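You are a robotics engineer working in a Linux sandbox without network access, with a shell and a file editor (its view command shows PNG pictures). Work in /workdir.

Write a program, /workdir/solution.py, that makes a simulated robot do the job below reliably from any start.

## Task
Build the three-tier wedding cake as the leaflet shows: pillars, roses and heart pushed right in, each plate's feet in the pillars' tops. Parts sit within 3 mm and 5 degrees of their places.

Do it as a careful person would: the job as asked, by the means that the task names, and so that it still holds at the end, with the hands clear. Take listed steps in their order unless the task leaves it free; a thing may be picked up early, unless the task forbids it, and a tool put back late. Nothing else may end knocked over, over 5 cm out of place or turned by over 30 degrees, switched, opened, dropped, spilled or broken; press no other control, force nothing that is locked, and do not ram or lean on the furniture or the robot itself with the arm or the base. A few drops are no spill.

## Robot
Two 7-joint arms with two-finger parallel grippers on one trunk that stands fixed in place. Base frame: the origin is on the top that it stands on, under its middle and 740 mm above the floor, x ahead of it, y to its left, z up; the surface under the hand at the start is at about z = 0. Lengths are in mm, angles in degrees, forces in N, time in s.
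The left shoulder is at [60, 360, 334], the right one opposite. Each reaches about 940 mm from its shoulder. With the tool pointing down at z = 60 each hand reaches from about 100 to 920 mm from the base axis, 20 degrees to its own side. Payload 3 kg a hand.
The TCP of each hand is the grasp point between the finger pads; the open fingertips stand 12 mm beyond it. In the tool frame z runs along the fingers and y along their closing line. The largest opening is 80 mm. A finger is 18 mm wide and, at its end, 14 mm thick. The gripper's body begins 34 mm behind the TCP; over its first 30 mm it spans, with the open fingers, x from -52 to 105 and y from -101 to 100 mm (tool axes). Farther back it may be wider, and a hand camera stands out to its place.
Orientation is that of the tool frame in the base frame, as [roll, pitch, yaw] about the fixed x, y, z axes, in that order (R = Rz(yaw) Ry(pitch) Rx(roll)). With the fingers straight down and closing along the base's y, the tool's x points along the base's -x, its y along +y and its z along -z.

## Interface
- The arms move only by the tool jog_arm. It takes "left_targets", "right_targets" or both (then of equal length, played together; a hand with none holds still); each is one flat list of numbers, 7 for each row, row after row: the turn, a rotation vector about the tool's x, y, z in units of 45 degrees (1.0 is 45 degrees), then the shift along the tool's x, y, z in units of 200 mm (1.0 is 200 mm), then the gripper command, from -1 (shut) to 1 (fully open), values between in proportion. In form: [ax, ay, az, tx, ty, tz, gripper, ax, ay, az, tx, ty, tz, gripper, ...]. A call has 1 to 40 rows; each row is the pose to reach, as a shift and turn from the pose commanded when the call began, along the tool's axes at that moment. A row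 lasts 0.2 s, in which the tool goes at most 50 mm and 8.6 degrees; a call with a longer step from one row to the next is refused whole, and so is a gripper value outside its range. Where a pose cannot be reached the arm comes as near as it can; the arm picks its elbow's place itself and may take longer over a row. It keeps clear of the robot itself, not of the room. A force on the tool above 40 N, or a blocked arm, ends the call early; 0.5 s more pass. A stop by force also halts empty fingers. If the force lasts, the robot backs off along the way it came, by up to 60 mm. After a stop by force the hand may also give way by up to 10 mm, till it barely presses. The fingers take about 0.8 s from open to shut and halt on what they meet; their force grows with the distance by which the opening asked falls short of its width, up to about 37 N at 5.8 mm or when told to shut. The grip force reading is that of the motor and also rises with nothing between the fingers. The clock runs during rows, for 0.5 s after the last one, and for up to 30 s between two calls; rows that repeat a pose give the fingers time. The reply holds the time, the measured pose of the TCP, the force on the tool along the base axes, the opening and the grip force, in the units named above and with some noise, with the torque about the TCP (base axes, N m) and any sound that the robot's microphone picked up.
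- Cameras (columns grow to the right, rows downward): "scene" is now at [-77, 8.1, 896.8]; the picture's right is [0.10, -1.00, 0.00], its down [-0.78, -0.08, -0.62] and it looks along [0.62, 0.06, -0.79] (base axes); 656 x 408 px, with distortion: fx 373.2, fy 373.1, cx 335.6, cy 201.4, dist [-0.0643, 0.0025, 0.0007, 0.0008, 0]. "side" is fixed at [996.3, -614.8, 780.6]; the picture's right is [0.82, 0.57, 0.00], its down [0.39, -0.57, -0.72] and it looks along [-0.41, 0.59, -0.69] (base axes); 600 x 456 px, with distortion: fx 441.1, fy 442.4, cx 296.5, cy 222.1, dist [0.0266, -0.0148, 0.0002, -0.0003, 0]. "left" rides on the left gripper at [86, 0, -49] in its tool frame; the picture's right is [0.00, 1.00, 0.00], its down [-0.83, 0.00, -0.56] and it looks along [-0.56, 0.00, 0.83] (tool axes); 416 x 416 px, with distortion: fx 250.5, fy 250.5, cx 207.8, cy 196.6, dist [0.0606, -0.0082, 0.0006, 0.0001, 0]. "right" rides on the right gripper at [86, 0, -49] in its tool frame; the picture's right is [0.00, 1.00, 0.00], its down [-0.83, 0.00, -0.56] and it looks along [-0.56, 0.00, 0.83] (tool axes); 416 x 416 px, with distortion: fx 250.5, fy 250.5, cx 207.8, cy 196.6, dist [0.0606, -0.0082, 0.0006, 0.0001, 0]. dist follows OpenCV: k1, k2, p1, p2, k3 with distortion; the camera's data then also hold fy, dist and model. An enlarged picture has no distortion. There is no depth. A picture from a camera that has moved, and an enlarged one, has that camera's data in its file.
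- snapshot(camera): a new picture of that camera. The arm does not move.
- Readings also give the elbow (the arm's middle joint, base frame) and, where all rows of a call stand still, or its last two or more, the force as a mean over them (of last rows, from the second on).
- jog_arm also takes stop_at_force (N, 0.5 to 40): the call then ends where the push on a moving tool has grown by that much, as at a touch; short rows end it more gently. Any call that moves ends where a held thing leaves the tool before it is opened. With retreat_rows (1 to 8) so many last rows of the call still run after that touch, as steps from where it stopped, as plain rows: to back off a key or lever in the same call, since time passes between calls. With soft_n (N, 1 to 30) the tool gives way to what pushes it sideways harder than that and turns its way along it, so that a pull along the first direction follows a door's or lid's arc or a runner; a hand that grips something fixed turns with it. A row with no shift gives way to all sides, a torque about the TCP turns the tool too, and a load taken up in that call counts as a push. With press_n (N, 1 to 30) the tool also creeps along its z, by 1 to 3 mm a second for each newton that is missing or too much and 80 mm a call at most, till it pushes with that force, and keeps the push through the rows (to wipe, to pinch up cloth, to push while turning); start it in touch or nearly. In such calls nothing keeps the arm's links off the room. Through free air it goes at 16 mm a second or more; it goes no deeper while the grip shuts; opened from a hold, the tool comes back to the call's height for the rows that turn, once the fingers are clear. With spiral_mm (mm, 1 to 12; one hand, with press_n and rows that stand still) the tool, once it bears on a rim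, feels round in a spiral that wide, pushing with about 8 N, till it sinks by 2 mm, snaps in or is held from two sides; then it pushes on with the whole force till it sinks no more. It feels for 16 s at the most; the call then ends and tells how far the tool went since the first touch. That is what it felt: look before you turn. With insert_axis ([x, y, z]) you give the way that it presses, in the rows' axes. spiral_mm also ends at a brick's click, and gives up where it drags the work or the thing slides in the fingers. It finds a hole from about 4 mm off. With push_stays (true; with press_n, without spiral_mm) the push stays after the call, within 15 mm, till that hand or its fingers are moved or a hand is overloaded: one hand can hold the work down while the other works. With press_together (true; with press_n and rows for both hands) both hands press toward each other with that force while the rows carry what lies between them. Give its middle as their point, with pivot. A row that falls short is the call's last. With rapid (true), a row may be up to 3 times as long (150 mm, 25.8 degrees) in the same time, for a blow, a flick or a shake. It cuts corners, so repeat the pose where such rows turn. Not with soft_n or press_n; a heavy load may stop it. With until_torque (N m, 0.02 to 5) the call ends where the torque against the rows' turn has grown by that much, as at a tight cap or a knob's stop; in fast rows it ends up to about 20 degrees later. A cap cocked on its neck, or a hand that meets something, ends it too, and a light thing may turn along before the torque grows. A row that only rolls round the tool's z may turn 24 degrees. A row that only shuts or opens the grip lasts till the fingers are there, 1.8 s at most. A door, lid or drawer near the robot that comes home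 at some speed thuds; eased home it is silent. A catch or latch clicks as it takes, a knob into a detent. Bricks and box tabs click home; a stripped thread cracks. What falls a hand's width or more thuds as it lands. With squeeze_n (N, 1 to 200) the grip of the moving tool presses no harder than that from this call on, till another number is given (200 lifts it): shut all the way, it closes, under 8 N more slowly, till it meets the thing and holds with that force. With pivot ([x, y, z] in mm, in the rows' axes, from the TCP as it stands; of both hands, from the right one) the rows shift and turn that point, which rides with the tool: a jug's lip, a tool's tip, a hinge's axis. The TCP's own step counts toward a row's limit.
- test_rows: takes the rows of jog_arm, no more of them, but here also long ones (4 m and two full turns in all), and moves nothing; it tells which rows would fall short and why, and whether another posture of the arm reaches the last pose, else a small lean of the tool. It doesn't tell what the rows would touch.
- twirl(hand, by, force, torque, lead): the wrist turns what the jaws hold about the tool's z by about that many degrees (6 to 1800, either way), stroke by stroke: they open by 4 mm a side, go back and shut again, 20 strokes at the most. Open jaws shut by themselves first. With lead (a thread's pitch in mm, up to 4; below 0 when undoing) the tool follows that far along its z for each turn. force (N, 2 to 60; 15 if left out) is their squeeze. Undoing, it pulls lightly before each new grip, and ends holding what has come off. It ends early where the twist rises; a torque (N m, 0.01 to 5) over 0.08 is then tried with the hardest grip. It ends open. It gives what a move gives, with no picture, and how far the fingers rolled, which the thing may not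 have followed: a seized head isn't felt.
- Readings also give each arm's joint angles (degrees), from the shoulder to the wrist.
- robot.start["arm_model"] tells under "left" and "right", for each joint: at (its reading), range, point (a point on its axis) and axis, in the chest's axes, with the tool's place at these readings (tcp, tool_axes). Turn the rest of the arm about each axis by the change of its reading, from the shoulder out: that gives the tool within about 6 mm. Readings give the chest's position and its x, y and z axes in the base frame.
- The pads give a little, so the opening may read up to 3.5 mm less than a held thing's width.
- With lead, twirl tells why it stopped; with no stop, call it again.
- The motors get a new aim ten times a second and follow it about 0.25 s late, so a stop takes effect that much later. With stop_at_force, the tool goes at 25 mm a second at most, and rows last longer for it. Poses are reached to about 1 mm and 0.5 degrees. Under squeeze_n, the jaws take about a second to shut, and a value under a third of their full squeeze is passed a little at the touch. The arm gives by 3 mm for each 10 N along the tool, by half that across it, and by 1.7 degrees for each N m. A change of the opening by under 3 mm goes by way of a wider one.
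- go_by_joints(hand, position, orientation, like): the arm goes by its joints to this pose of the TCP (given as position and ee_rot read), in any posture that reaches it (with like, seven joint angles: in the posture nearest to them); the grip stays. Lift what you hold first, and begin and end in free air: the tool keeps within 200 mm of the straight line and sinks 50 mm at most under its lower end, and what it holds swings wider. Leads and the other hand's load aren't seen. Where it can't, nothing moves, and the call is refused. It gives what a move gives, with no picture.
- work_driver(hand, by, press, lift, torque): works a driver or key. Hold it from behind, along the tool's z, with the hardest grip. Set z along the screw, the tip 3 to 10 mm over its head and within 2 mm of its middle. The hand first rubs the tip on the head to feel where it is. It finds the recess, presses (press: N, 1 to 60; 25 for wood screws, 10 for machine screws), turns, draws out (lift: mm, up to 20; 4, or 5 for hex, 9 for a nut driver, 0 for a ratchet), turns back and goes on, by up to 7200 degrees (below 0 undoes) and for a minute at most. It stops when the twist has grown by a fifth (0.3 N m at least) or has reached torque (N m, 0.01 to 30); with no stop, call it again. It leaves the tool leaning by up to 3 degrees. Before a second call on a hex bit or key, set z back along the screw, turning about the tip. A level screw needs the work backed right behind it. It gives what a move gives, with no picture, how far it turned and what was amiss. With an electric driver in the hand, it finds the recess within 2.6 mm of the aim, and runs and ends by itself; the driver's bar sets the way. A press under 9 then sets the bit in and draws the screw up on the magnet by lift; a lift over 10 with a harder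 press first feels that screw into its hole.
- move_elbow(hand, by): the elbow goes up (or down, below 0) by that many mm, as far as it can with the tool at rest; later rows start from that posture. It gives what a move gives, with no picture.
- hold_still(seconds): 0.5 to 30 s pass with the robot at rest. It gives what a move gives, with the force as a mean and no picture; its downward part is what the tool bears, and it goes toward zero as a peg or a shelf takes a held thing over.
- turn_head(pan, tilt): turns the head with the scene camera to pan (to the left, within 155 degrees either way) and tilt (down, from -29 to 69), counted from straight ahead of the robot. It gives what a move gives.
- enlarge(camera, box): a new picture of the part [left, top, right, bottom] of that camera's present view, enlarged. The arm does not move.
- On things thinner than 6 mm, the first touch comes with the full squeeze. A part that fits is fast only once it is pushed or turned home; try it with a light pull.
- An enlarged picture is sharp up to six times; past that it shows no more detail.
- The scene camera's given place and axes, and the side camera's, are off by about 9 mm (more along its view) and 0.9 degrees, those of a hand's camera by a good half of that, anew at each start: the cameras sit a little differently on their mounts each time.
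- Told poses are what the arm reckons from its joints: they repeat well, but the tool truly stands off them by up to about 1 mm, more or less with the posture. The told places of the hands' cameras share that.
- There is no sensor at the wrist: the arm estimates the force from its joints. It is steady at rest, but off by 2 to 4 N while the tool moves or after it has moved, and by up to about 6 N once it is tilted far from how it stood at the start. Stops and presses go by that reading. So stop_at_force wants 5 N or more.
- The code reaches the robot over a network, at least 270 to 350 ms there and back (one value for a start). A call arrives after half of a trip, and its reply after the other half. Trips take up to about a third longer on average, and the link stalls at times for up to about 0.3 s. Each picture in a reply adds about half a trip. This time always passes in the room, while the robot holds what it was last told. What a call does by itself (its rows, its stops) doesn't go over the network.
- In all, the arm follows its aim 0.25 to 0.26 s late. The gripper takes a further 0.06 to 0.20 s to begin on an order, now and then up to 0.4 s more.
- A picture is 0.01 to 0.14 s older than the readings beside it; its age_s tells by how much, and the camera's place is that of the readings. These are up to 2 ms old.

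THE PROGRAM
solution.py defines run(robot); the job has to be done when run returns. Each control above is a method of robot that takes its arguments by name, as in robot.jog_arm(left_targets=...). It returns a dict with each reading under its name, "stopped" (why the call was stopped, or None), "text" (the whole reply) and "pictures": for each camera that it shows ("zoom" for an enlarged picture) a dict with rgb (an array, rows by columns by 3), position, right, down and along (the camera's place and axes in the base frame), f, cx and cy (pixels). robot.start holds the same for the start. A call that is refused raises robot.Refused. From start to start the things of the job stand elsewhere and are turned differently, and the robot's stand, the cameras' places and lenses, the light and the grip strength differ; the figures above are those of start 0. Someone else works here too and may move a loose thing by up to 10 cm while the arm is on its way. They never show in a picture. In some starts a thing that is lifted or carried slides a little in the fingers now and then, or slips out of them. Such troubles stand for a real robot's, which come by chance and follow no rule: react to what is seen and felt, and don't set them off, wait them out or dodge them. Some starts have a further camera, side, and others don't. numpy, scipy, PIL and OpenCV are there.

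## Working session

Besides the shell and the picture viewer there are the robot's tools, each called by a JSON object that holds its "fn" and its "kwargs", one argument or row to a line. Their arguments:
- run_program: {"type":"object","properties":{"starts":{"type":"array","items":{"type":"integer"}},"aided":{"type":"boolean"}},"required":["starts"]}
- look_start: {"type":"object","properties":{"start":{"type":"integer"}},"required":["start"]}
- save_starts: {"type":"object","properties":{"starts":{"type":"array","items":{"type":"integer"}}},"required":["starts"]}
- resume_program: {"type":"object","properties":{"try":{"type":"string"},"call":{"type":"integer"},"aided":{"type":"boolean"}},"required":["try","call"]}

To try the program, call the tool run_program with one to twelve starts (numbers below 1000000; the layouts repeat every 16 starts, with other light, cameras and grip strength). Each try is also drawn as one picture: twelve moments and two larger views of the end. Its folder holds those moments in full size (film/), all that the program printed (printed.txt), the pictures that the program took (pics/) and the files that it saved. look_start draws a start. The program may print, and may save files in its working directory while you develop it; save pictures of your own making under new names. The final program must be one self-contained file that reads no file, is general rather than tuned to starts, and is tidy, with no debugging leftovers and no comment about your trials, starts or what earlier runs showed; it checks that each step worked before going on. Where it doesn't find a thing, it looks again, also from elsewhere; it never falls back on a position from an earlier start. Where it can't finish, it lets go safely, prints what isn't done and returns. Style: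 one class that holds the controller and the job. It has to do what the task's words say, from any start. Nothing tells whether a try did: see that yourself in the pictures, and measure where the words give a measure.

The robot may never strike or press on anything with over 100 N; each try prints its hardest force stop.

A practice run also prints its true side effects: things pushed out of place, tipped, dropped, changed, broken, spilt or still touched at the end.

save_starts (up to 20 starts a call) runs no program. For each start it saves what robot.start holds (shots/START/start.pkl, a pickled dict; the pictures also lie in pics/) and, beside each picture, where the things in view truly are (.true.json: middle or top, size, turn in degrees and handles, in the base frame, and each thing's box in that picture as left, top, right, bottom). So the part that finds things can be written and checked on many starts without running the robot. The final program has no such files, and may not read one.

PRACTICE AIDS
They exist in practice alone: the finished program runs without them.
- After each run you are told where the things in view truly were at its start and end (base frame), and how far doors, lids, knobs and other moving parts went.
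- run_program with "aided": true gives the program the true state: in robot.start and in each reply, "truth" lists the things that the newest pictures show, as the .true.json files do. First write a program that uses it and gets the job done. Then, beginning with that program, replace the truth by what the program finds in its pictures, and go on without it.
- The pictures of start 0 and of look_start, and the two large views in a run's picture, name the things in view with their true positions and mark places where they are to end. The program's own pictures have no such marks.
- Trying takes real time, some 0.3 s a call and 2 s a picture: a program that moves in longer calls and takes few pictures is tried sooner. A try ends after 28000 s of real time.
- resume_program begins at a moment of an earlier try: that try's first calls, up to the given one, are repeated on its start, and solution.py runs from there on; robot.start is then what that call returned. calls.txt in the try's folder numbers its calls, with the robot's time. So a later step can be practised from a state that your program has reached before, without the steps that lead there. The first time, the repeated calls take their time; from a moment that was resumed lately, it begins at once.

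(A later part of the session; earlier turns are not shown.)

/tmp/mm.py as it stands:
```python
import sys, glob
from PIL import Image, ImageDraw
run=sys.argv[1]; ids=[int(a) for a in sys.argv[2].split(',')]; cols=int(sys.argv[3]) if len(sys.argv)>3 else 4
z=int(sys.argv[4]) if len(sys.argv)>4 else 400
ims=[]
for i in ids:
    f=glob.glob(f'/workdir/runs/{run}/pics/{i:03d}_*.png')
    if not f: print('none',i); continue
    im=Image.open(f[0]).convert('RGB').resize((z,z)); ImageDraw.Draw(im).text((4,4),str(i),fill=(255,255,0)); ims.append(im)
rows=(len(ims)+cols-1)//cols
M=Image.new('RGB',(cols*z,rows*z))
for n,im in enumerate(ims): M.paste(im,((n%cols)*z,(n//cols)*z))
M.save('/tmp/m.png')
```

```bash
cd /workdir && cat src/f_find.py src/i_job.py src/z_run.py
```

```text
    # ---------------------------------------------------------------- keeping track of the things

    def having(self, sort):
        return [thing for thing in self.things if thing.kind is sort]

    def add(self, sort, pose, placed=False):
        self.things.append(SimpleNamespace(kind=sort, pose=pose, placed=placed, studied=placed, doubtful=False))
        return self.things[-1]

    def forget(self, thing):
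        self.things = [other for other in self.things if other is not thing]

    @staticmethod
    def centre(sort, pose):
        return carry(pose, [sort.middle])[0]

    def carriers(self, sort):
        return [hand for hand, arm in self.arms.items() if arm.load is not None and arm.load.kind is sort]

    def missing(self, sort):
        return sort.count - len(self.carriers(sort)) - len(self.having(sort))

    @staticmethod
    def nearer_first(point):
        return HANDS if point[1] > 0 else HANDS[::-1]

    def take_stock(self, view, sorts, levels, thorough):
        """Drops the loose things that a picture shows to be gone, then adds the missing ones that it shows.

        A thorough search also takes in parts that lean, and what it finds is doubtful until seen from other sides.
        """
        for thing in [thing for thing in self.things if not thing.placed]:
            sort, solids = thing.kind, self.clutter(thing)
            if (self.visible(view, carry(thing.pose, sort.core), solids).mean() > 0.7
                    and self.fit(sort, thing.pose, [view], (2, 2, 0, 0, 0, 1), solids, rounds=6)[1] < 0.15):
                self.forget(thing)
        for sort in filter(self.missing, sorts):
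            hits = self.search(sort, view, self.missing(sort), levels if sort.peg else (0,), sort.stances)
            hits += self.search(sort, view, 1, (0,), sort.leanings) if thorough else []
            for pose, mark in sorted(hits, key=lambda hit: -hit[1]):
                core = carry(pose, sort.core)
                if mark > 0.25 and self.missing(sort) and not any(
                        self.covered(view, core, other) for other in self.things if other.kind.colour == sort.colour):
                    close = self.photo(view.hand, core.mean(0), 1.3 * sort.length + 50)
                    pose, mark = self.fit(sort, pose, [close], self.slack(sort, pose, 2, 0), self.clutter(), rounds=8)
                    if sort.peg and 0.6 * sort.sure < mark < sort.sure:
                        pose, mark = self.fit(sort, pose, [close], (2, 2, 0, 4, 4, 4), self.clutter())
                    if mark > sort.sure:
                        self.add(sort, pose).doubtful = thorough

    def covered(self, view, points, thing):
        """Whether most of these points fall on a known thing of a like size in the picture."""
        hull = cv2.convexHull(self.project(view, carry(thing.pose, thing.kind.bulk[:, :3])).astype(np.float32))
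        inside = [cv2.pointPolygonTest(hull, tuple(pixel), False) > 0 for pixel in self.project(view, points)]
        return np.mean(inside) > 0.5 and thing.kind.width < 3 * np.ptp(points, axis=0).max()

    @staticmethod
    def slack(sort, pose, across, up):
        """How far a thing at rest may be off a pose, for a fit: an upright one stays upright."""
        lean = 0 if tilt(pose) < 1 else 4
        return across, across, up, lean, lean, 0 if sort.round and not lean else 4

    def tour(self):
        """Yields the number of one station after another, with the picture from there."""
        for number, (hand, point, slants, reach, yaws) in enumerate(STATIONS):
            try:
                if self.arms[OTHER[hand]].aim[2, 3] < 300:
                    self.park(OTHER[hand])
                view = self.look(hand, np.array(point), 2000, slants, (reach,), yaws=yaws, near=200)
            except Setback:
                continue
            yield number, view

    def scan(self, sorts):
        """Looks over the table until nothing of these sorts is missing."""
        again = bool(self.overviews)
        for number, view in self.tour() if any(map(self.missing, sorts)) else []:
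            tops = {round(thing.pose[2, 3]) for sort in (BOTTOM, MIDDLE, TOP) for thing in self.having(sort)}
            self.take_stock(view, sorts, (0, 12, BLOCK_HEIGHT, *tops) if number > 2 else (0,), again or number > 2)
            self.overviews[number], view.maps = view, {}
            if not any(map(self.missing, sorts)):
                self.study_strays()
                if not any(map(self.missing, sorts)):
                    break
        self.study_strays()

    def study_strays(self):
        """Takes a closer look at every new part that is doubtful or does not stand in a block."""
        blocks = [solid for thing in self.things if thing.kind.colour == "wood" for solid in self.solids(thing)]
        for part in [thing for thing in self.things if thing.kind.peg and not thing.studied]:
            outside = all(distance(solid, part.pose[None, :3, 3])[0] > -5 for solid in blocks)
            if part.doubtful or outside or tilt(part.pose) > 1:
                self.study(part)

    def study(self, part):
        """Makes out, from two sides, whether a part is there, how it rests and what is next to it."""
        sort, spot = part.kind, self.centre(part.kind, part.pose)
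        hand = self.nearer_first(spot)[0]
        views = [self.look(hand, spot, 230, (25, 12, 40), (260, 320), part)]
        yaws = heading(views[0].pose[:3, 2]) + np.r_[70:300:20]
        views.append(self.look(hand, spot, 230, (30, 42, 15), (260, 320), part, yaws=yaws))
        self.forget(part)
        for thing in self.things:
            if not thing.placed and norm(self.centre(thing.kind, thing.pose) - spot) < 130:
                spread = self.slack(thing.kind, thing.pose, 2, 0)
                pose, mark = self.fit(thing.kind, thing.pose, views, spread, self.clutter(thing))
                thing.pose = self.squared(thing.kind, pose) if mark > thing.kind.sure else thing.pose
        level = max(carry(part.pose, sort.bulk[:, :3])[:, 2].min(), 0) if tilt(part.pose) > 45 else 0
        starts, best = [part.pose], (sort.sure, None)
        for levels, stances, count in ({0, level if level > 8 else 0}, sort.stances, 5), ((0,), sort.leanings, 3):
            hits = [hit for view in views for hit in self.search(sort, view, 1, levels, stances)]
            starts += [pose for pose, _ in sorted(hits, key=lambda hit: -hit[1])[:count]]
        for pose in starts:
            if norm(self.centre(sort, pose) - spot) < 60:
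                for lean in (0, 10) if tilt(pose) < 1 else (10,):
                    turn = 0 if sort.round and not lean else 8
                    pose, mark = self.fit(sort, pose, views, (4, 4, 5, lean, lean, turn), self.clutter(), rounds=14)
                    best = max(best, (mark - lean / 200, pose), key=lambda entry: entry[0])
        if best[1] is not None:
            self.add(sort, self.squared(sort, best[1])).studied = True

    @staticmethod
    def squared(sort, pose):
        """A round part's pose with its x level, since its turn about its own axis means nothing."""
        return spun(pose, np.cross(UP, pose[:3, 2])) if sort.round and tilt(pose) > 1 else pose

    def refit(self, thing, views):
        """Brings a thing's pose up to date from these pictures; it is forgotten if the last one does not show it."""
        sort, solids = thing.kind, self.clutter(thing)
        spread = np.array(self.slack(sort, thing.pose, 3, 1.5 if sort.peg else 0))
        spread[2:5] *= len(views) > 1
        pose, _ = self.fit(sort, thing.pose, views, spread, solids)
        if self.quality(sort, pose, views[-1:], solids) < 0.6 * sort.sure:
            self.forget(thing)
            raise Setback(f"the {sort.name} is no longer where it was")
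        thing.pose = spun(pose, thing.pose[:3, 0]) if sort.round else pose

    def survey(self):
        """Looks for whatever is missing; a block or the leaflet that a whole scan did not show is not sought again."""
        self.scan([sort for sort in KINDS if not any(sort is lost for lost in self.given_up)])
        self.given_up = [sort for sort in (LEAFLET, PILLAR_BLOCK, FLOWER_BLOCK) if self.missing(sort)]

    def loose(self, sort):
        """The things of a sort that are to be placed next: those that stray on the cake, else upright ones first."""
        self.survey()
        things = [thing for thing in self.having(sort) if not thing.placed]
        if not things:
            raise Setback(f"no {sort.name} was found")
        cake = drum(self.having(BOTTOM)[0].pose, BOTTOM.radius, 0, 400)
        strays = [thing for thing in things if distance(cake, [self.centre(sort, thing.pose)])[0] < 0]
        return sorted(strays or things, key=lambda thing: (round(tilt(thing.pose) / 30), thing.studied))

    def orient(self):
        """Finds the bottom tier, calibrates both cameras on it and ties both arms to one frame."""
        self.things = []
        sighting = next(filter(None, (self.sight_cake(view) for _, view in self.tour())), None)
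        if sighting is None:
            raise Setback("the bottom tier was not found")
        tier = self.add(BOTTOM, sighting.pose)
        poses = {hand: self.calibrate(hand, tier) for hand in HANDS[::-1]}
        middle = np.mean([pose[:3, 3] for pose in poses.values()], 0)
        tier.pose = frame((*middle[:2], BOTTOM.top), heading(sum(pose[:3, 0] for pose in poses.values())))
        tier.placed = True
        for hand, arm in self.arms.items():
            arm.bias = tier.pose[:3, 3] - poses[hand][:3, 3]
            arm.aim = moved(arm.aim, arm.bias)

    def find_cake(self):
        """Checks where the cake stands by its outline, and how it is turned by the dark of its holes and roses."""
        cake, hand = self.having(BOTTOM)[0], min(HANDS, key=lambda hand: self.arms[hand].load is not None)
        placed = [thing for thing in self.things if thing.placed]
        self.park(OTHER[hand])
        view = self.look(hand, cake.pose[:3, 3], 2000, (12, 25), (450,), near=400)

        def paleness(poses, points):
            return self.sample(self.colour(view, "pale"), self.project(view, carry(poses, points))).mean(1)

        poses = cake.pose @ twist(lattice(*[range(-132, 133, 6)] * 2, *[[0]] * 4))
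        pose = poses[np.argmax(paleness(poses, ring(92, 60)) - paleness(poses, ring(135, 60, -BOTTOM.top)) / 2)]
        pose, mark = self.fit(BOTTOM, pose, [view], (6, 6, 0, 0, 0, 0), self.clutter(*placed), rounds=14)
        dark = [socket + ring(bore / 2, 8) for socket, bore in zip(BOTTOM.sockets, BOTTOM.bores)]
        dark += [carry(inv(cake.pose) @ rose.pose, ring(13, 24, 43)) for rose in self.having(ROSE) if rose.placed]
        poses = pose @ twist(lattice(*[[0]] * 5, np.arange(-60, 60, 0.5)))
        shade = np.convolve(np.tile(paleness(poses, np.concatenate(dark)), 3), np.ones(9), "same")[240:480]
        pose = poses[shade.argmin()]
        if mark > 0.35 and np.greater(apart(pose, cake.pose), (4, 4)).any():
            motion = pose @ inv(cake.pose)
            for thing in placed:
                thing.pose = motion @ thing.pose

    # ---------------------------------------------------------------- the job

    def recover(self):
        """After a setback: opens empty fingers; if setbacks go on, puts the load down and checks the cake's place."""
        for hand, arm in self.arms.items():
            if np.greater(apart(self.tool(hand), arm.aim), (6, 3)).any():
                arm.aim = self.tool(hand)
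            if arm.load is not None:
                arm.load.failures += 1
                if not self.holds(hand):
                    self.let_go(hand, back=0)
                elif arm.load.failures > 3:
                    self.set_down(hand)
        if self.setbacks % 4 == 3 and any(thing.placed for thing in self.things):
            self.find_cake()

    def persist(self, step, *arguments, tries=10):
        """Runs a step until it works, or raises its last setback."""
        for attempt in range(tries):
            self.setbacks = attempt
            try:
                if attempt:
                    self.recover()
                return step(*arguments)
            except (Setback, self.robot.Refused, ValueError, cv2.error) as trouble:
                print(f"Setback: {trouble}")
                reason = str(trouble)
        raise Setback(reason)

    def withdraw(self, hand):
        if self.arms[hand].load is not None:
            self.set_down(hand)
        self.park(hand)

    def clear_hands(self):
        for hand in HANDS:
            try:
                self.persist(self.withdraw, hand, tries=3)
            except Setback as trouble:
                print(f"The {hand} hand is not clear: {trouble}")

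    def build(self):
        steps = [(self.mount_part, ROSE), (self.mount_part, TALL), (self.mount_middle, MIDDLE),
                 (self.mount_part, SHORT), (self.mount_top, TOP), (self.mount_part, HEART)]
        try:
            self.persist(self.orient, tries=5)
            try:
                self.persist(self.make_room, tries=4)
            except Setback:
                self.clear_hands()
            for step, sort in steps:
                while sum(thing.placed for thing in self.having(sort)) < sort.count:
                    self.persist(step, sort)
        except Setback as trouble:
            print(f"Giving up: {trouble}")
        self.clear_hands()
        undone = [sort.name for _, sort in steps if sum(thing.placed for thing in self.having(sort)) < sort.count]
        print("Not done: " + ", ".join(undone) if undone else "The cake is built.")


def run(robot):
    CakeBuilder(robot).build()
```

```bash
cd /workdir && cat src/g_pegs.py
```

```text
    # ---------------------------------------------------------------- taking up and putting down

    def approach(self, hand, thing, grip):
        """The option of taking a thing with a grip: from afar, from near, into the grip and up."""
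        hold = thing.pose @ grip.tool
        path = [moved(hold @ frame((0, 0, -back)), rise * UP)
                for back, rise in ((45, 75), (45, 0), (20, 0), (0, 0), (0, thing.kind.peg + 25))]
        slope = 180 - tilt(hold)
        return SimpleNamespace(path=path, grip=grip, gap=grip.opening, slope=slope,
                               cost=grip.cost + 0.4 * slope + self.effort(hand, hold))

    def approaches(self, hand, thing):
        """Yields the ways to take a thing; there are none for a part that lies under something."""
        sort, solids = thing.kind, self.obstacles(thing)
        rooms = [self.clearance(sort.bulk, solids[1:], moved(thing.pose, rise * UP)) for rise in range(0, 70, 8)]
        if tilt(thing.pose) > 45 and min(rooms) < min(rooms[0], 1) - 2:
            return iter([])
        options = [self.approach(hand, thing, grip) for grip in sort.grips if (thing.pose @ grip.tool)[2, 2] < -0.5]
        return self.plan(hand, options, solids)

    def holds(self, hand):
        width = self.arms[hand].load.grip.width
        return 0.6 * width < self.gap(hand) < width + 9

    def take(self, hand, thing, option):
        """Goes for a thing, looking at it twice on the way, grips it and lifts it."""
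        arm, sort, grip, views = self.arms[hand], thing.kind, option.grip, []
        arm.gap = grip.opening
        self.go(hand, option)
        for stage in (1, 2):
            views.append(self.photo(hand, self.centre(sort, thing.pose), 1.2 * sort.length + 40))
            self.refit(thing, views)
            option = next(self.plan(hand, [self.approach(hand, thing, grip)], self.obstacles(thing)), None)
            if option is None:
                raise Setback(f"there is no room to take the {sort.name} this way")
            self.ease(hand, option.path[stage])
        reached = self.ease(hand, option.path[3], step=4, stop_at_force=7)
        if reached:
            self.grip(hand, 0, sort.squeeze)
        arm.load = SimpleNamespace(kind=sort, grasp=inv(grip.tool), grip=grip, origin=thing.pose, failures=0)
        if not reached or not self.holds(hand):
            self.let_go(hand)
            self.forget(thing)
            raise Setback(f"the fingers missed the {sort.name}")
        self.forget(thing)
        if not self.jog({hand: [moved(arm.aim, (sort.peg + 25) * UP)]}, stop_at_force=12) or not self.holds(hand):
            raise Setback(f"the {sort.name} did not come up in the fingers")

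    def let_go(self, hand, back=60):
        """Opens the fingers and draws them back."""
        arm = self.arms[hand]
        opening, arm.load = arm.load.grip.opening, None
        self.grip(hand, opening)
        self.jog({hand: [arm.aim @ frame((0, 0, -back))]}, step=20)

    def free_spots(self):
        """Places on the bare table with room round them, the roomiest first."""
        spots = lattice(range(440, 800, 30), range(-500, 560, 30), [0])
        room = np.min([distance(solid, spots + 20 * UP) for solid in self.obstacles()[1:]], 0)
        bare = [max(self.sample(self.colour(view, "table"), self.project(view, spot + ring(70, 12))).mean()
                    for view in self.overviews.values()) > 0.9 for spot in spots]
        order = np.argsort(norm(spots - (600, 0, 0), axis=1) / 8 - np.minimum(room, 130))
        return spots[order][np.array(bare)[order] & (room[order] > 70)]

    def set_down(self, hand):
        """Puts what a hand holds on the bare table; a peg part so that it can be taken up well, if that can be."""
        arm, tolls, choice = self.arms[hand], {}, None
        sort, spots = arm.load.kind, self.free_spots()
        spots = spots[np.argsort(SIDE[hand] * spots[:, 1] < 0, kind="stable")][:15:3]
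        stances = [stance for stance in sort.stances if grounded(sort, stance)]
        for spot, stance in product(spots, stances[::-1][::4] + stances[:1]):
            pose, options = moved(stance, spot - self.centre(sort, stance) * (1, 1, 0)), []
            for spin in SPINS if sort.round else (0, 180):
                hold = moved(pose, 1.5 * UP) @ frame(yaw=spin) @ inv(arm.load.grasp)
                if hold[2, 2] < -0.6:
                    options.append(SimpleNamespace(path=[moved(hold, 80 * UP), moved(hold, 20 * UP), hold], pose=pose,
                                                   cost=180 - tilt(hold) + self.effort(hand, hold)))
            option = next(self.plan(hand, options, self.obstacles(), gap=arm.load.grip.opening), None)
            choice = choice or option
            if option and (not sort.peg or self.choose_grip(SimpleNamespace(kind=sort, pose=pose), tolls)):
                choice = option
                break
        if choice is None:
            raise Setback(f"there is no room to put the {sort.name} down")
        self.go(hand, choice)
        self.move(hand, choice.path[1])
        self.ease(hand, choice.path[2], step=3, stop_at_force=6)
        self.let_go(hand)
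        self.add(sort, choice.pose)

    def stroke(self, part, pose, step, side):
        """A hand and its option for dragging a part that lies at a pose by one step, under the shut fingertips.

        side is the share of the step across the part, which rolls that way at half the fingers' speed.
        """
        leans = [frame()]
        leans += [frame((0, 0, 0), yaw, lean) @ frame(yaw=-yaw) for lean in (9, 22) for yaw in range(0, 360, 45)]
        for hand in self.nearer_first(pose[:3, 3]):
            options = []
            for height, lean, yaw in product((part.kind.peg + 2, part.kind.length - 5), leans, range(0, 360, 20)):
                spot = carry(pose, [height * UP])[0] - side / 2
                start = moved(lean @ frame(yaw=yaw) @ DOWN, spot) @ frame((0, 0, -25))
                path = [moved(start, shift) for shift in (50 * UP, 10 * UP, 0, step + side, step + side + 50 * UP)]
                options.append(SimpleNamespace(path=path, gap=0, cost=2 * tilt(lean) + self.effort(hand, start)))
            for option in self.plan(hand, options, self.obstacles(part), spare=8):
                return hand, option
        return None

    def drag(self, part, way):
        """Drags a lying part along a level vector, or the first part of it. Returns whether the hands can."""
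        axis, strokes = part.pose[:3, 2] * (1, 1, 0), []
        side = way - (way @ axis) * axis
        count = 1 + int(max(norm(side) / 12, norm(way) / 55))
        for number in range(count):
            strokes.append(self.stroke(part, moved(part.pose, way * number / count), way / count, side / count))
            if strokes[-1] is None:
                return False
        for hand, option in strokes[:3]:
            arm, (_, near, start, end, _) = self.arms[hand], option.path
            arm.gap = 0
            self.go(hand, option)
            self.ease(hand, near)
            self.ease(hand, start, step=2, stop_at_force=6)
            self.jog({hand: [arm.aim] * 4 + [moved(arm.aim, (end - start)[:3, 3])]}, step=2, press_n=6)
            self.jog({hand: [moved(arm.aim, 50 * UP)]}, step=15, rest=2)
            arm.aim, part.pose = self.tool(hand), moved(part.pose, way / count)
        self.study(part)
        return True

    def elbow_room(self, part):
        """The most room that a hand would have round it in taking a part; -1 if it cannot."""
        return max([option.room for hand in HANDS for option in islice(self.approaches(hand, part), 5)], default=-1)

    def shift(self, part):
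        """Lays an awkward part out in the open, or drags it to where it can be gripped. Returns whether it could."""
        for hand in self.nearer_first(part.pose[:3, 3]):
            for option in self.approaches(hand, part):
                self.take(hand, part, option)
                self.set_down(hand)
                return True
        start, solids, ways = part.pose, self.obstacles(part)[1:], []
        for length, turn in product((22, 34, 65, 100, 140), range(0, 360, 45)) if tilt(start) > 45 else []:
            way = carry(frame(yaw=heading(start[:3, 2]) + turn), [(length, 0, 0)])[0]
            rooms = [self.clearance(part.kind.bulk, solids, moved(start, way * share))
                     for share in (0, 0.15, 0.4, 0.7, 1)]
            on_table = distance(TABLE_TOP, [self.centre(part.kind, start) + way])[0] < -45
            if on_table and min(rooms) > min(rooms[0], 0) - 2:
                part.pose = moved(start, way)
                room, part.pose = self.elbow_room(part), start
                if room > 2:
                    ways.append((length - 15 * room, way))
        return any(self.drag(part, way) for _, way in sorted(ways, key=lambda entry: entry[0]))

    def make_room(self):
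        """Moves the parts that lie where the arms could not get at them past the finished cake."""
        for _ in range(8):
            self.survey()
            cake, fixtures = self.having(BOTTOM)[0].pose, self.fixtures
            self.fixtures = fixtures + [drum(cake, 97, 0, 30), drum(cake, 80, 0, 165)]
            parts = [part for part in self.things if part.kind.peg and not part.placed and tilt(part.pose) > 45
                     and norm((part.pose - cake)[:2, 3]) < 280 and self.elbow_room(part) < 4]
            self.fixtures = fixtures
            if not any(map(self.shift, parts)):
                break

    # ---------------------------------------------------------------- roses, pillars and the heart

    def free_holes(self, sort):
        into = inv(self.having(sort.tier)[0].pose)
        filled = [carry(into @ thing.pose, [sort.peg * UP])[0] for thing in self.having(sort) if thing.placed]
        return [socket for socket in sort.seats if all(norm(socket - other) > 10 for other in filled)]

    def insertions(self, hand, sort, grasp, gap):
        """Yields the ways to bring a part that is held like this into one of its free holes.

        A part that is held from above takes the farthest hole, which leaves the near ones for a leaning hand.
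        """
        tier, free, options = self.having(sort.tier)[0], self.free_holes(sort), []
        free.sort(key=lambda socket: -norm(carry(tier.pose, [socket]) - self.arms[hand].points[1]))
        for (rank, socket), spin in product(enumerate(free), SPINS if sort.round else (90, 270)):
            seat = frame(socket - sort.peg * UP, spin)
            home = tier.pose @ seat @ inv(grasp)
            path = [moved(home, (sort.peg + HOVER) * UP), home, home @ frame((0, 0, -60))]
            cost = self.effort(hand, home) + 30 * rank * (tilt(home) > 160)
            options.append(SimpleNamespace(path=path, seat=seat, cost=cost))
        return self.plan(hand, options, self.obstacles(), gap=gap)

    def choose_grip(self, part, tolls):
        """The best hand and approach for taking a part and then putting it in; tolls keeps what the latter costs."""
        least, choice = np.inf, None
        for hand in self.nearer_first(part.pose[:3, 3]):
            for option in self.approaches(hand, part):
                grip, key = option.grip, (hand, option.grip.family)
                if option.cost > least - 25:
                    break
                if key not in tolls:
                    way = grip.family and next(self.insertions(hand, part.kind, inv(grip.tool), grip.opening), None)
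                    tolls[key] = way.cost if way else np.inf
                if option.cost + tolls[key] < least:
                    least, choice = option.cost + tolls[key], (hand, option)
        return choice

    def fetch(self, sort):
        """Takes up a part so that it can be put in; one that lies too awkwardly is first laid out in the open."""
        for _ in range(6):
            parts, tolls = self.loose(sort), {}
            for part in parts:
                choice = self.choose_grip(part, tolls)
                if choice:
                    return self.take(choice[0], part, choice[1])
            if not any(map(self.shift, parts)):
                self.forget(parts[0])
                break
        raise Setback(f"the {sort.name} cannot be reached")

    def post_lookout(self, hand, work, point, tier, slants, turns=range(0, 360, 15)):
        """Takes a hand to its work, and the other's camera to where it sees a point there across this one's sight."""
        other, closing = OTHER[hand], heading(work.path[0][:3, 1])
        sight = self.obstacles(tier) + self.arm_solids(hand, work.way[0], pad=0)
        options = self.viewpoints(other, point, slants, (330, 400), sight, closing + np.array(turns), near=12)
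        for option in options:
            option.cost += 0.02 * wrap(option.yaw - closing, 180) ** 2
        busy = [solid for joints in work.way[::2] + work.way[-1:] for solid in self.arm_solids(hand, joints, pad=35)]
        option = next(self.plan(other, options, self.obstacles() + busy, spare=20), None)
        if option is not None:
            self.go(other, option)
        self.go(hand, work)
        posted = option is not None and apart(self.tool(other), option.path[0])[0] < 10
        return [hand, other] if posted else [hand]

    def hole_offset(self, view, tier, near, solids):
        """How far from their known places a tier's open holes appear, going mostly by the one near a point."""
        grey = np.log(cv2.GaussianBlur(view.rgb.mean(2), (0, 0), 0.7) + 10)
        shifts, offsets, weights = lattice(*[np.linspace(-6.5, 6.5, 45)] * 2, [0]), [], []
        for socket, bore in zip(carry(tier.pose, tier.kind.sockets), tier.kind.bores):
            inner, outer = (self.sample(grey, self.project(view, socket + shifts[:, None] + ring(bore + side, 32)))
                            for side in (-0.7, 0.7))
            rim = np.clip((outer - inner) / 0.3, -1, 1).mean(1)
            if rim.max() > 0.75 and self.visible(view, socket + ring(bore, 12), solids).mean() > 0.6:
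                offsets.append(shifts[rim > rim.max() - 0.12].mean(0))
                weights.append((20 + norm(socket - near)) ** -2)
        return np.average(offsets, 0, weights) if offsets else None

    def gauge(self, hand, views):
        """Measures how the load sits in the fingers, which squash it a little if it is cake."""
        load, tool = self.arms[hand].load, self.tool(hand)
        if not self.holds(hand):
            raise Setback(f"the {load.kind.name} slipped out of the fingers")
        squash = 1 if load.kind.peg else (self.gap(hand) + 1.5) / (2 * load.kind.radius)
        expected = tool @ np.diag([1, squash, 1, 1]) @ load.grasp
        for spread in (2.5, 0.7, 2.5, 1.5, 5, 1.5), (6, 1, 8, 2, 20, 2):
            pose, mark = self.fit(load.kind, expected, views, spread, self.clutter(), tool, rounds=14)
            if mark > 0.15:
                load.grasp = inv(tool) @ pose @ inv(expected) @ tool @ load.grasp
                return
        raise Setback(f"the {load.kind.name} cannot be made out in the fingers")

    def insert(self, hand):
        """Lines the held part up with a hole by sight, pushes it right in, lets go and checks that it sits."""
        load = self.arms[hand].load
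        sort, tier = load.kind, self.having(load.kind.tier)[0]
        work = next(self.insertions(hand, sort, load.grasp, load.grip.opening), None)
        if work is None:
            raise Setback(f"the {sort.name} cannot be put in as it is held")
        hole = carry(tier.pose @ work.seat, [sort.peg * UP])[0]
        eyes, offsets = self.post_lookout(hand, work, hole, tier, (62, 52, 70)), {}

        def pictures(height):
            span = height + sort.length
            views = [self.photo(eye, hole + 0.4 * span * UP, span + 50) for eye in eyes]
            part = SimpleNamespace(kind=sort, pose=moved(tier.pose @ work.seat, (sort.peg + height) * UP))
            for view in views:
                offset = self.hole_offset(view, tier, hole, self.clutter(tier) + self.solids(part))
                offsets[view.hand] = offsets.get(view.hand) if offset is None else offset
            if all(offset is None for offset in offsets.values()):
                self.find_cake()
                raise Setback(f"the holes in the {tier.kind.name} were not seen")
            own = np.zeros(3) if offsets[hand] is None else offsets[hand]
            for view in views[1:]:
                view.pose = moved(view.pose, 0 if offsets[view.hand] is None else own - offsets[view.hand])
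            return views, moved(tier.pose @ work.seat, own)

        def tool_at(height):
            place = spun(seat, (self.tool(hand) @ load.grasp)[:3, 0]) if sort.round else seat
            return moved(place, (sort.peg + height) * UP) @ inv(load.grasp)

        height = HOVER
        for _ in range(6):
            views, seat = pictures(height)
            self.gauge(hand, views)
            shift, angle = apart(self.tool(hand) @ load.grasp, tool_at(height) @ load.grasp)
            if angle > 10:
                raise Setback(f"the {sort.name} turned in the fingers")
            if height < HOVER and shift < 1.5 and angle < 3:
                depths = np.r_[4, 2:-9:-1.5, -12:4 - sort.peg:-4, np.array([3.5, 2, 0.7, -0.5]) - sort.peg]
                self.ease(hand, *map(tool_at, depths), stop_at_force=6)
                if self.tool(hand)[2, 3] < tool_at(3 - sort.peg)[2, 3]:
                    break
                self.move(hand, moved(self.arms[hand].aim, (tool_at(9) - self.tool(hand))[2, 3] * UP), step=10)
            else:
                self.ease(hand, tool_at(9), step=5, rest=2, stop_at_force=6)
            height = 9
        else:
            raise Setback(f"the {sort.name} does not go into its hole")
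        self.let_go(hand)
        if not self.check_part(sort, *pictures(-sort.peg)):
            raise Setback(f"the {sort.name} does not sit in its place")

    def check_part(self, sort, views, seat):
        """Whether pictures show a part right in its seat; it then counts as placed, and as loose if it is not quite."""
        spread = np.array([1, 1, 4, 1, 1, 0 if sort.round else 4])
        pose, mark = max((self.fit(sort, seat, views, spread * share, self.clutter()) for share in (0.3, 1)),
                         key=lambda fit: fit[1])
        sits = mark > 0.15 and np.less(apart(pose, seat), (2.5, 4.5)).all()
        if mark > 0.15:
            self.add(sort, seat if sits else frame(pose[:3, 3], heading(pose[:3, 0])), sits).studied = True
        return sits

    def review(self, sort):
        """Looks for a missing part on its tier. Returns whether it sits in a hole that was taken to be free."""
        tier = self.having(sort.tier)[0]
        views = self.look_twice(tier.pose[:3, 3] + 20 * UP, 2 * tier.kind.radius + 50, tier)
        for socket in self.free_holes(sort):
            if self.missing(sort) and self.check_part(sort, views, tier.pose @ frame(socket - sort.peg * UP, 90)):
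                return True
        pose, mark = self.search_top(sort, tier, views)
        if self.missing(sort) and mark > 0.3:
            self.add(sort, self.squared(sort, pose)).studied = True
        return False

    def mount_part(self, sort):
        if not self.carriers(sort):
            if self.setbacks and self.missing(sort) and self.review(sort):
                return
            self.fetch(sort)
        self.insert(self.carriers(sort)[0])
```

```bash
cd /workdir && ls runs/048_start300003 && cat runs/048_start300003/printed.txt && head -80 runs/048_start300003/calls.txt | cut -c1-150 && cat tools/fin.py tools/mm.py tools/mkfin.py
```

```text
calls.txt
film
film.png
pics
printed.txt
solution.py
Setback: the hands met something beside the middle tier
Setback: the hands met something beside the middle tier
Setback: the hands met something beside the middle tier
Setback: the hands met something beside the middle tier
Setback: the hands met something beside the middle tier
Setback: the hands met something beside the middle tier
Setback: the middle tier is no longer where it was
Setback: the hands met something beside the middle tier
Setback: the hands met something beside the middle tier
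Setback: the hands met something beside the middle tier
Giving up: the hands met something beside the middle tier
Not done: middle tier, short pillar, top tier, heart
1 3.9 s jog_arm
2 4.3 s enlarge
3 8.2 s jog_arm
4 9.8 s go_by_joints
5 18.7 s jog_arm
6 21.2 s jog_arm
7 23.0 s go_by_joints
8 23.2 s enlarge
9 26.8 s jog_arm
10 27.2 s enlarge
11 29.8 s jog_arm
12 30.1 s enlarge
13 32.5 s jog_arm
14 32.8 s enlarge
15 35.8 s jog_arm
16 36.2 s enlarge
17 42.5 s jog_arm
18 44.7 s go_by_joints
19 50.8 s jog_arm
20 51.1 s enlarge
21 53.9 s jog_arm
22 54.2 s enlarge
23 57.6 s jog_arm
24 57.9 s enlarge
25 60.9 s jog_arm
26 61.2 s enlarge
27 63.7 s jog_arm
28 64.0 s enlarge
29 69.6 s jog_arm
30 71.4 s go_by_joints
31 75.8 s jog_arm
32 76.1 s enlarge
33 77.0 s enlarge
34 77.8 s enlarge
35 78.6 s enlarge
36 79.1 s enlarge
37 81.0 s enlarge
38 81.5 s enlarge
39 82.0 s enlarge
40 86.2 s jog_arm
41 86.5 s enlarge
42 87.2 s enlarge
43 88.4 s enlarge
44 88.9 s enlarge
45 89.4 s enlarge
46 90.5 s enlarge
47 93.2 s jog_arm
48 93.5 s enlarge
49 95.0 s enlarge
50 98.5 s jog_arm
51 98.8 s enlarge
52 102.1 s jog_arm
53 102.5 s enlarge
54 108.5 s jog_arm
55 112.1 s jog_arm
56 112.4 s enlarge
57 116.5 s jog_arm
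58 116.8 s enlarge
59 117.7 s enlarge
60 122.8 s jog_arm
61 123.1 s enlarge
62 126.6 s jog_arm
63 126.9 s enlarge
64 131.2 s jog_arm
65 131.5 s enlarge
66 132.4 s enlarge
67 137.1 s jog_arm
68 137.4 s enlarge
69 141.7 s jog_arm
70 142.1 s enlarge
71 144.2 s enlarge
72 144.8 s enlarge
73 145.3 s enlarge
74 147.9 s jog_arm
75 148.2 s enlarge
76 151.3 s jog_arm
77 151.6 s enlarge
78 156.5 s jog_arm
79 156.8 s enlarge
80 159.9 s jog_arm
"""final-build runs offline: from fin import *; k,V=final('027_start5012'); V(call,hand) -> view"""
from lg import *
import json
from mm import table
def final(run,first=None):
    n=int(run.split('start')[1])%16
    k=CakeBuilder(SimpleNamespace(start=pickle.load(open(f'/workdir/shots/{n}/start.pkl','rb'))))
    T=table(run)
    def V(call,hand,gap=60):
        J=json.load(open(T[call].replace('.png','.json')));told=np.eye(4);told[:3]=np.c_[J['right'],J['down'],J['along'],J['position']]
        rgb=cv2.imread(T[call])[:,:,::-1].astype(np.float32)
        tool=moved(told@inv(k.arms[hand].mount),k.arms[hand].bias)
        v=SimpleNamespace(hand=hand,told=told,rgb=rgb,told_f=J['f'],middle=np.array([J['cx'],J['cy']]),maps={},grippers=k.gripper_solids(tool,gap),tool=tool)
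        return k.rectify(v)
    calls=iter(T);look=k.look
    k.look=lambda hand,*a,**kw:V(next(calls),hand)
    k.park=lambda *a,**kw:None
    k.orient();k.look=look;k.calls=list(T)
    return k,V
"""mm.py RUN CALLS [cols] [size]: montage of the enlarged pictures taken at these call numbers (a-b ranges allowed)"""
import sys, glob
from PIL import Image, ImageDraw
def table(run):
    calls=[int(l.split()[0]) for l in open(f'/workdir/runs/{run}/calls.txt') if l.strip().endswith('enlarge')]
    files=sorted(glob.glob(f'/workdir/runs/{run}/pics/*_zoom.png'),key=lambda f:int(f.split('/')[-1].split('_')[0]))
    return dict(zip(calls,files))
if __name__=='__main__':
    run=sys.argv[1]; T=table(run); ids=[]
    for a in sys.argv[2].split(','):
        lo,hi=(map(int,a.split('-')) if '-' in a else (int(a),int(a)))
        ids+=[i for i in range(lo,hi+1) if i in T]
    cols=int(sys.argv[3]) if len(sys.argv)>3 else 4
    z=int(sys.argv[4]) if len(sys.argv)>4 else 380
    ims=[]
    for i in ids:
        im=Image.open(T[i]).convert('RGB').resize((z,z)); ImageDraw.Draw(im).text((4,4),str(i),fill=(255,255,0)); ims.append(im)
    rows=(len(ims)+cols-1)//cols
    M=Image.new('RGB',(cols*z,rows*z))
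    for n,im in enumerate(ims): M.paste(im,((n%cols)*z,(n//cols)*z))
    M.save('/tmp/m.png')
"""mkfin.py RUN CALL -> /tmp/resume.py for a final-build run whose roses and tall pillars are placed (things from that layout's saved truth)"""
from fin import *
import base64,sys
run=sys.argv[1];k,V=final(run);cake=k.having(BOTTOM)[0];n=int(run.split('start')[1])%16
T={}
for f in glob.glob(f'/workdir/shots/{n}/pics/*.true.json'):
    d=json.load(open(f))
    for t in d if isinstance(d,list) else d.get('things',d.get('truth')):T[t['name'],tuple(t['centre'])]=t
for (nm,c),t in T.items():
    yaw=t['yaw']
    if 'middle' in nm:k.add(MIDDLE,frame((*c[:2],95),yaw+90))
    if 'top cake' in nm:k.add(TOP,frame((*c[:2],85),yaw+90))
    if 'pillar block' in nm:k.add(PILLAR_BLOCK,frame(c,yaw))
    if 'flower block' in nm:k.add(FLOWER_BLOCK,frame(c,yaw))
    if 'leaflet' in nm:k.add(LEAFLET,frame((*c[:2],0),yaw-90))
    if 'gold' in nm and c[2]>30:k.add(SHORT,frame((*c[:2],16 if c[2]>45 else 0)))
    if 'heart' in nm:k.add(HEART,frame((*c[:2],22),yaw))
for s in ROSE_SEATS:k.add(ROSE,cake.pose@frame(s-22*UP),True)
for s in TALL_SEATS:k.add(TALL,cake.pose@frame(s-36*UP),True)
for a in k.arms.values():a.camera=dict(a.camera,rgb=np.zeros((416,1),np.uint8))
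S=dict(arms=k.arms,things=[(t.kind.name,t.pose,t.placed) for t in k.things],aims=None,overviews=[],fixtures=k.fixtures)
print([(t.kind.name,t.pose[:3,3].round().tolist()) for t in k.things if not t.placed])
open('/tmp/resume.py','w').write('RESUME=%r\n'%base64.b64encode(pickle.dumps(S)).decode())
```

```bash
cd /workdir && python3 tools/mm.py 048_start300003 32-73 6 300
```

```text
(no output)
```

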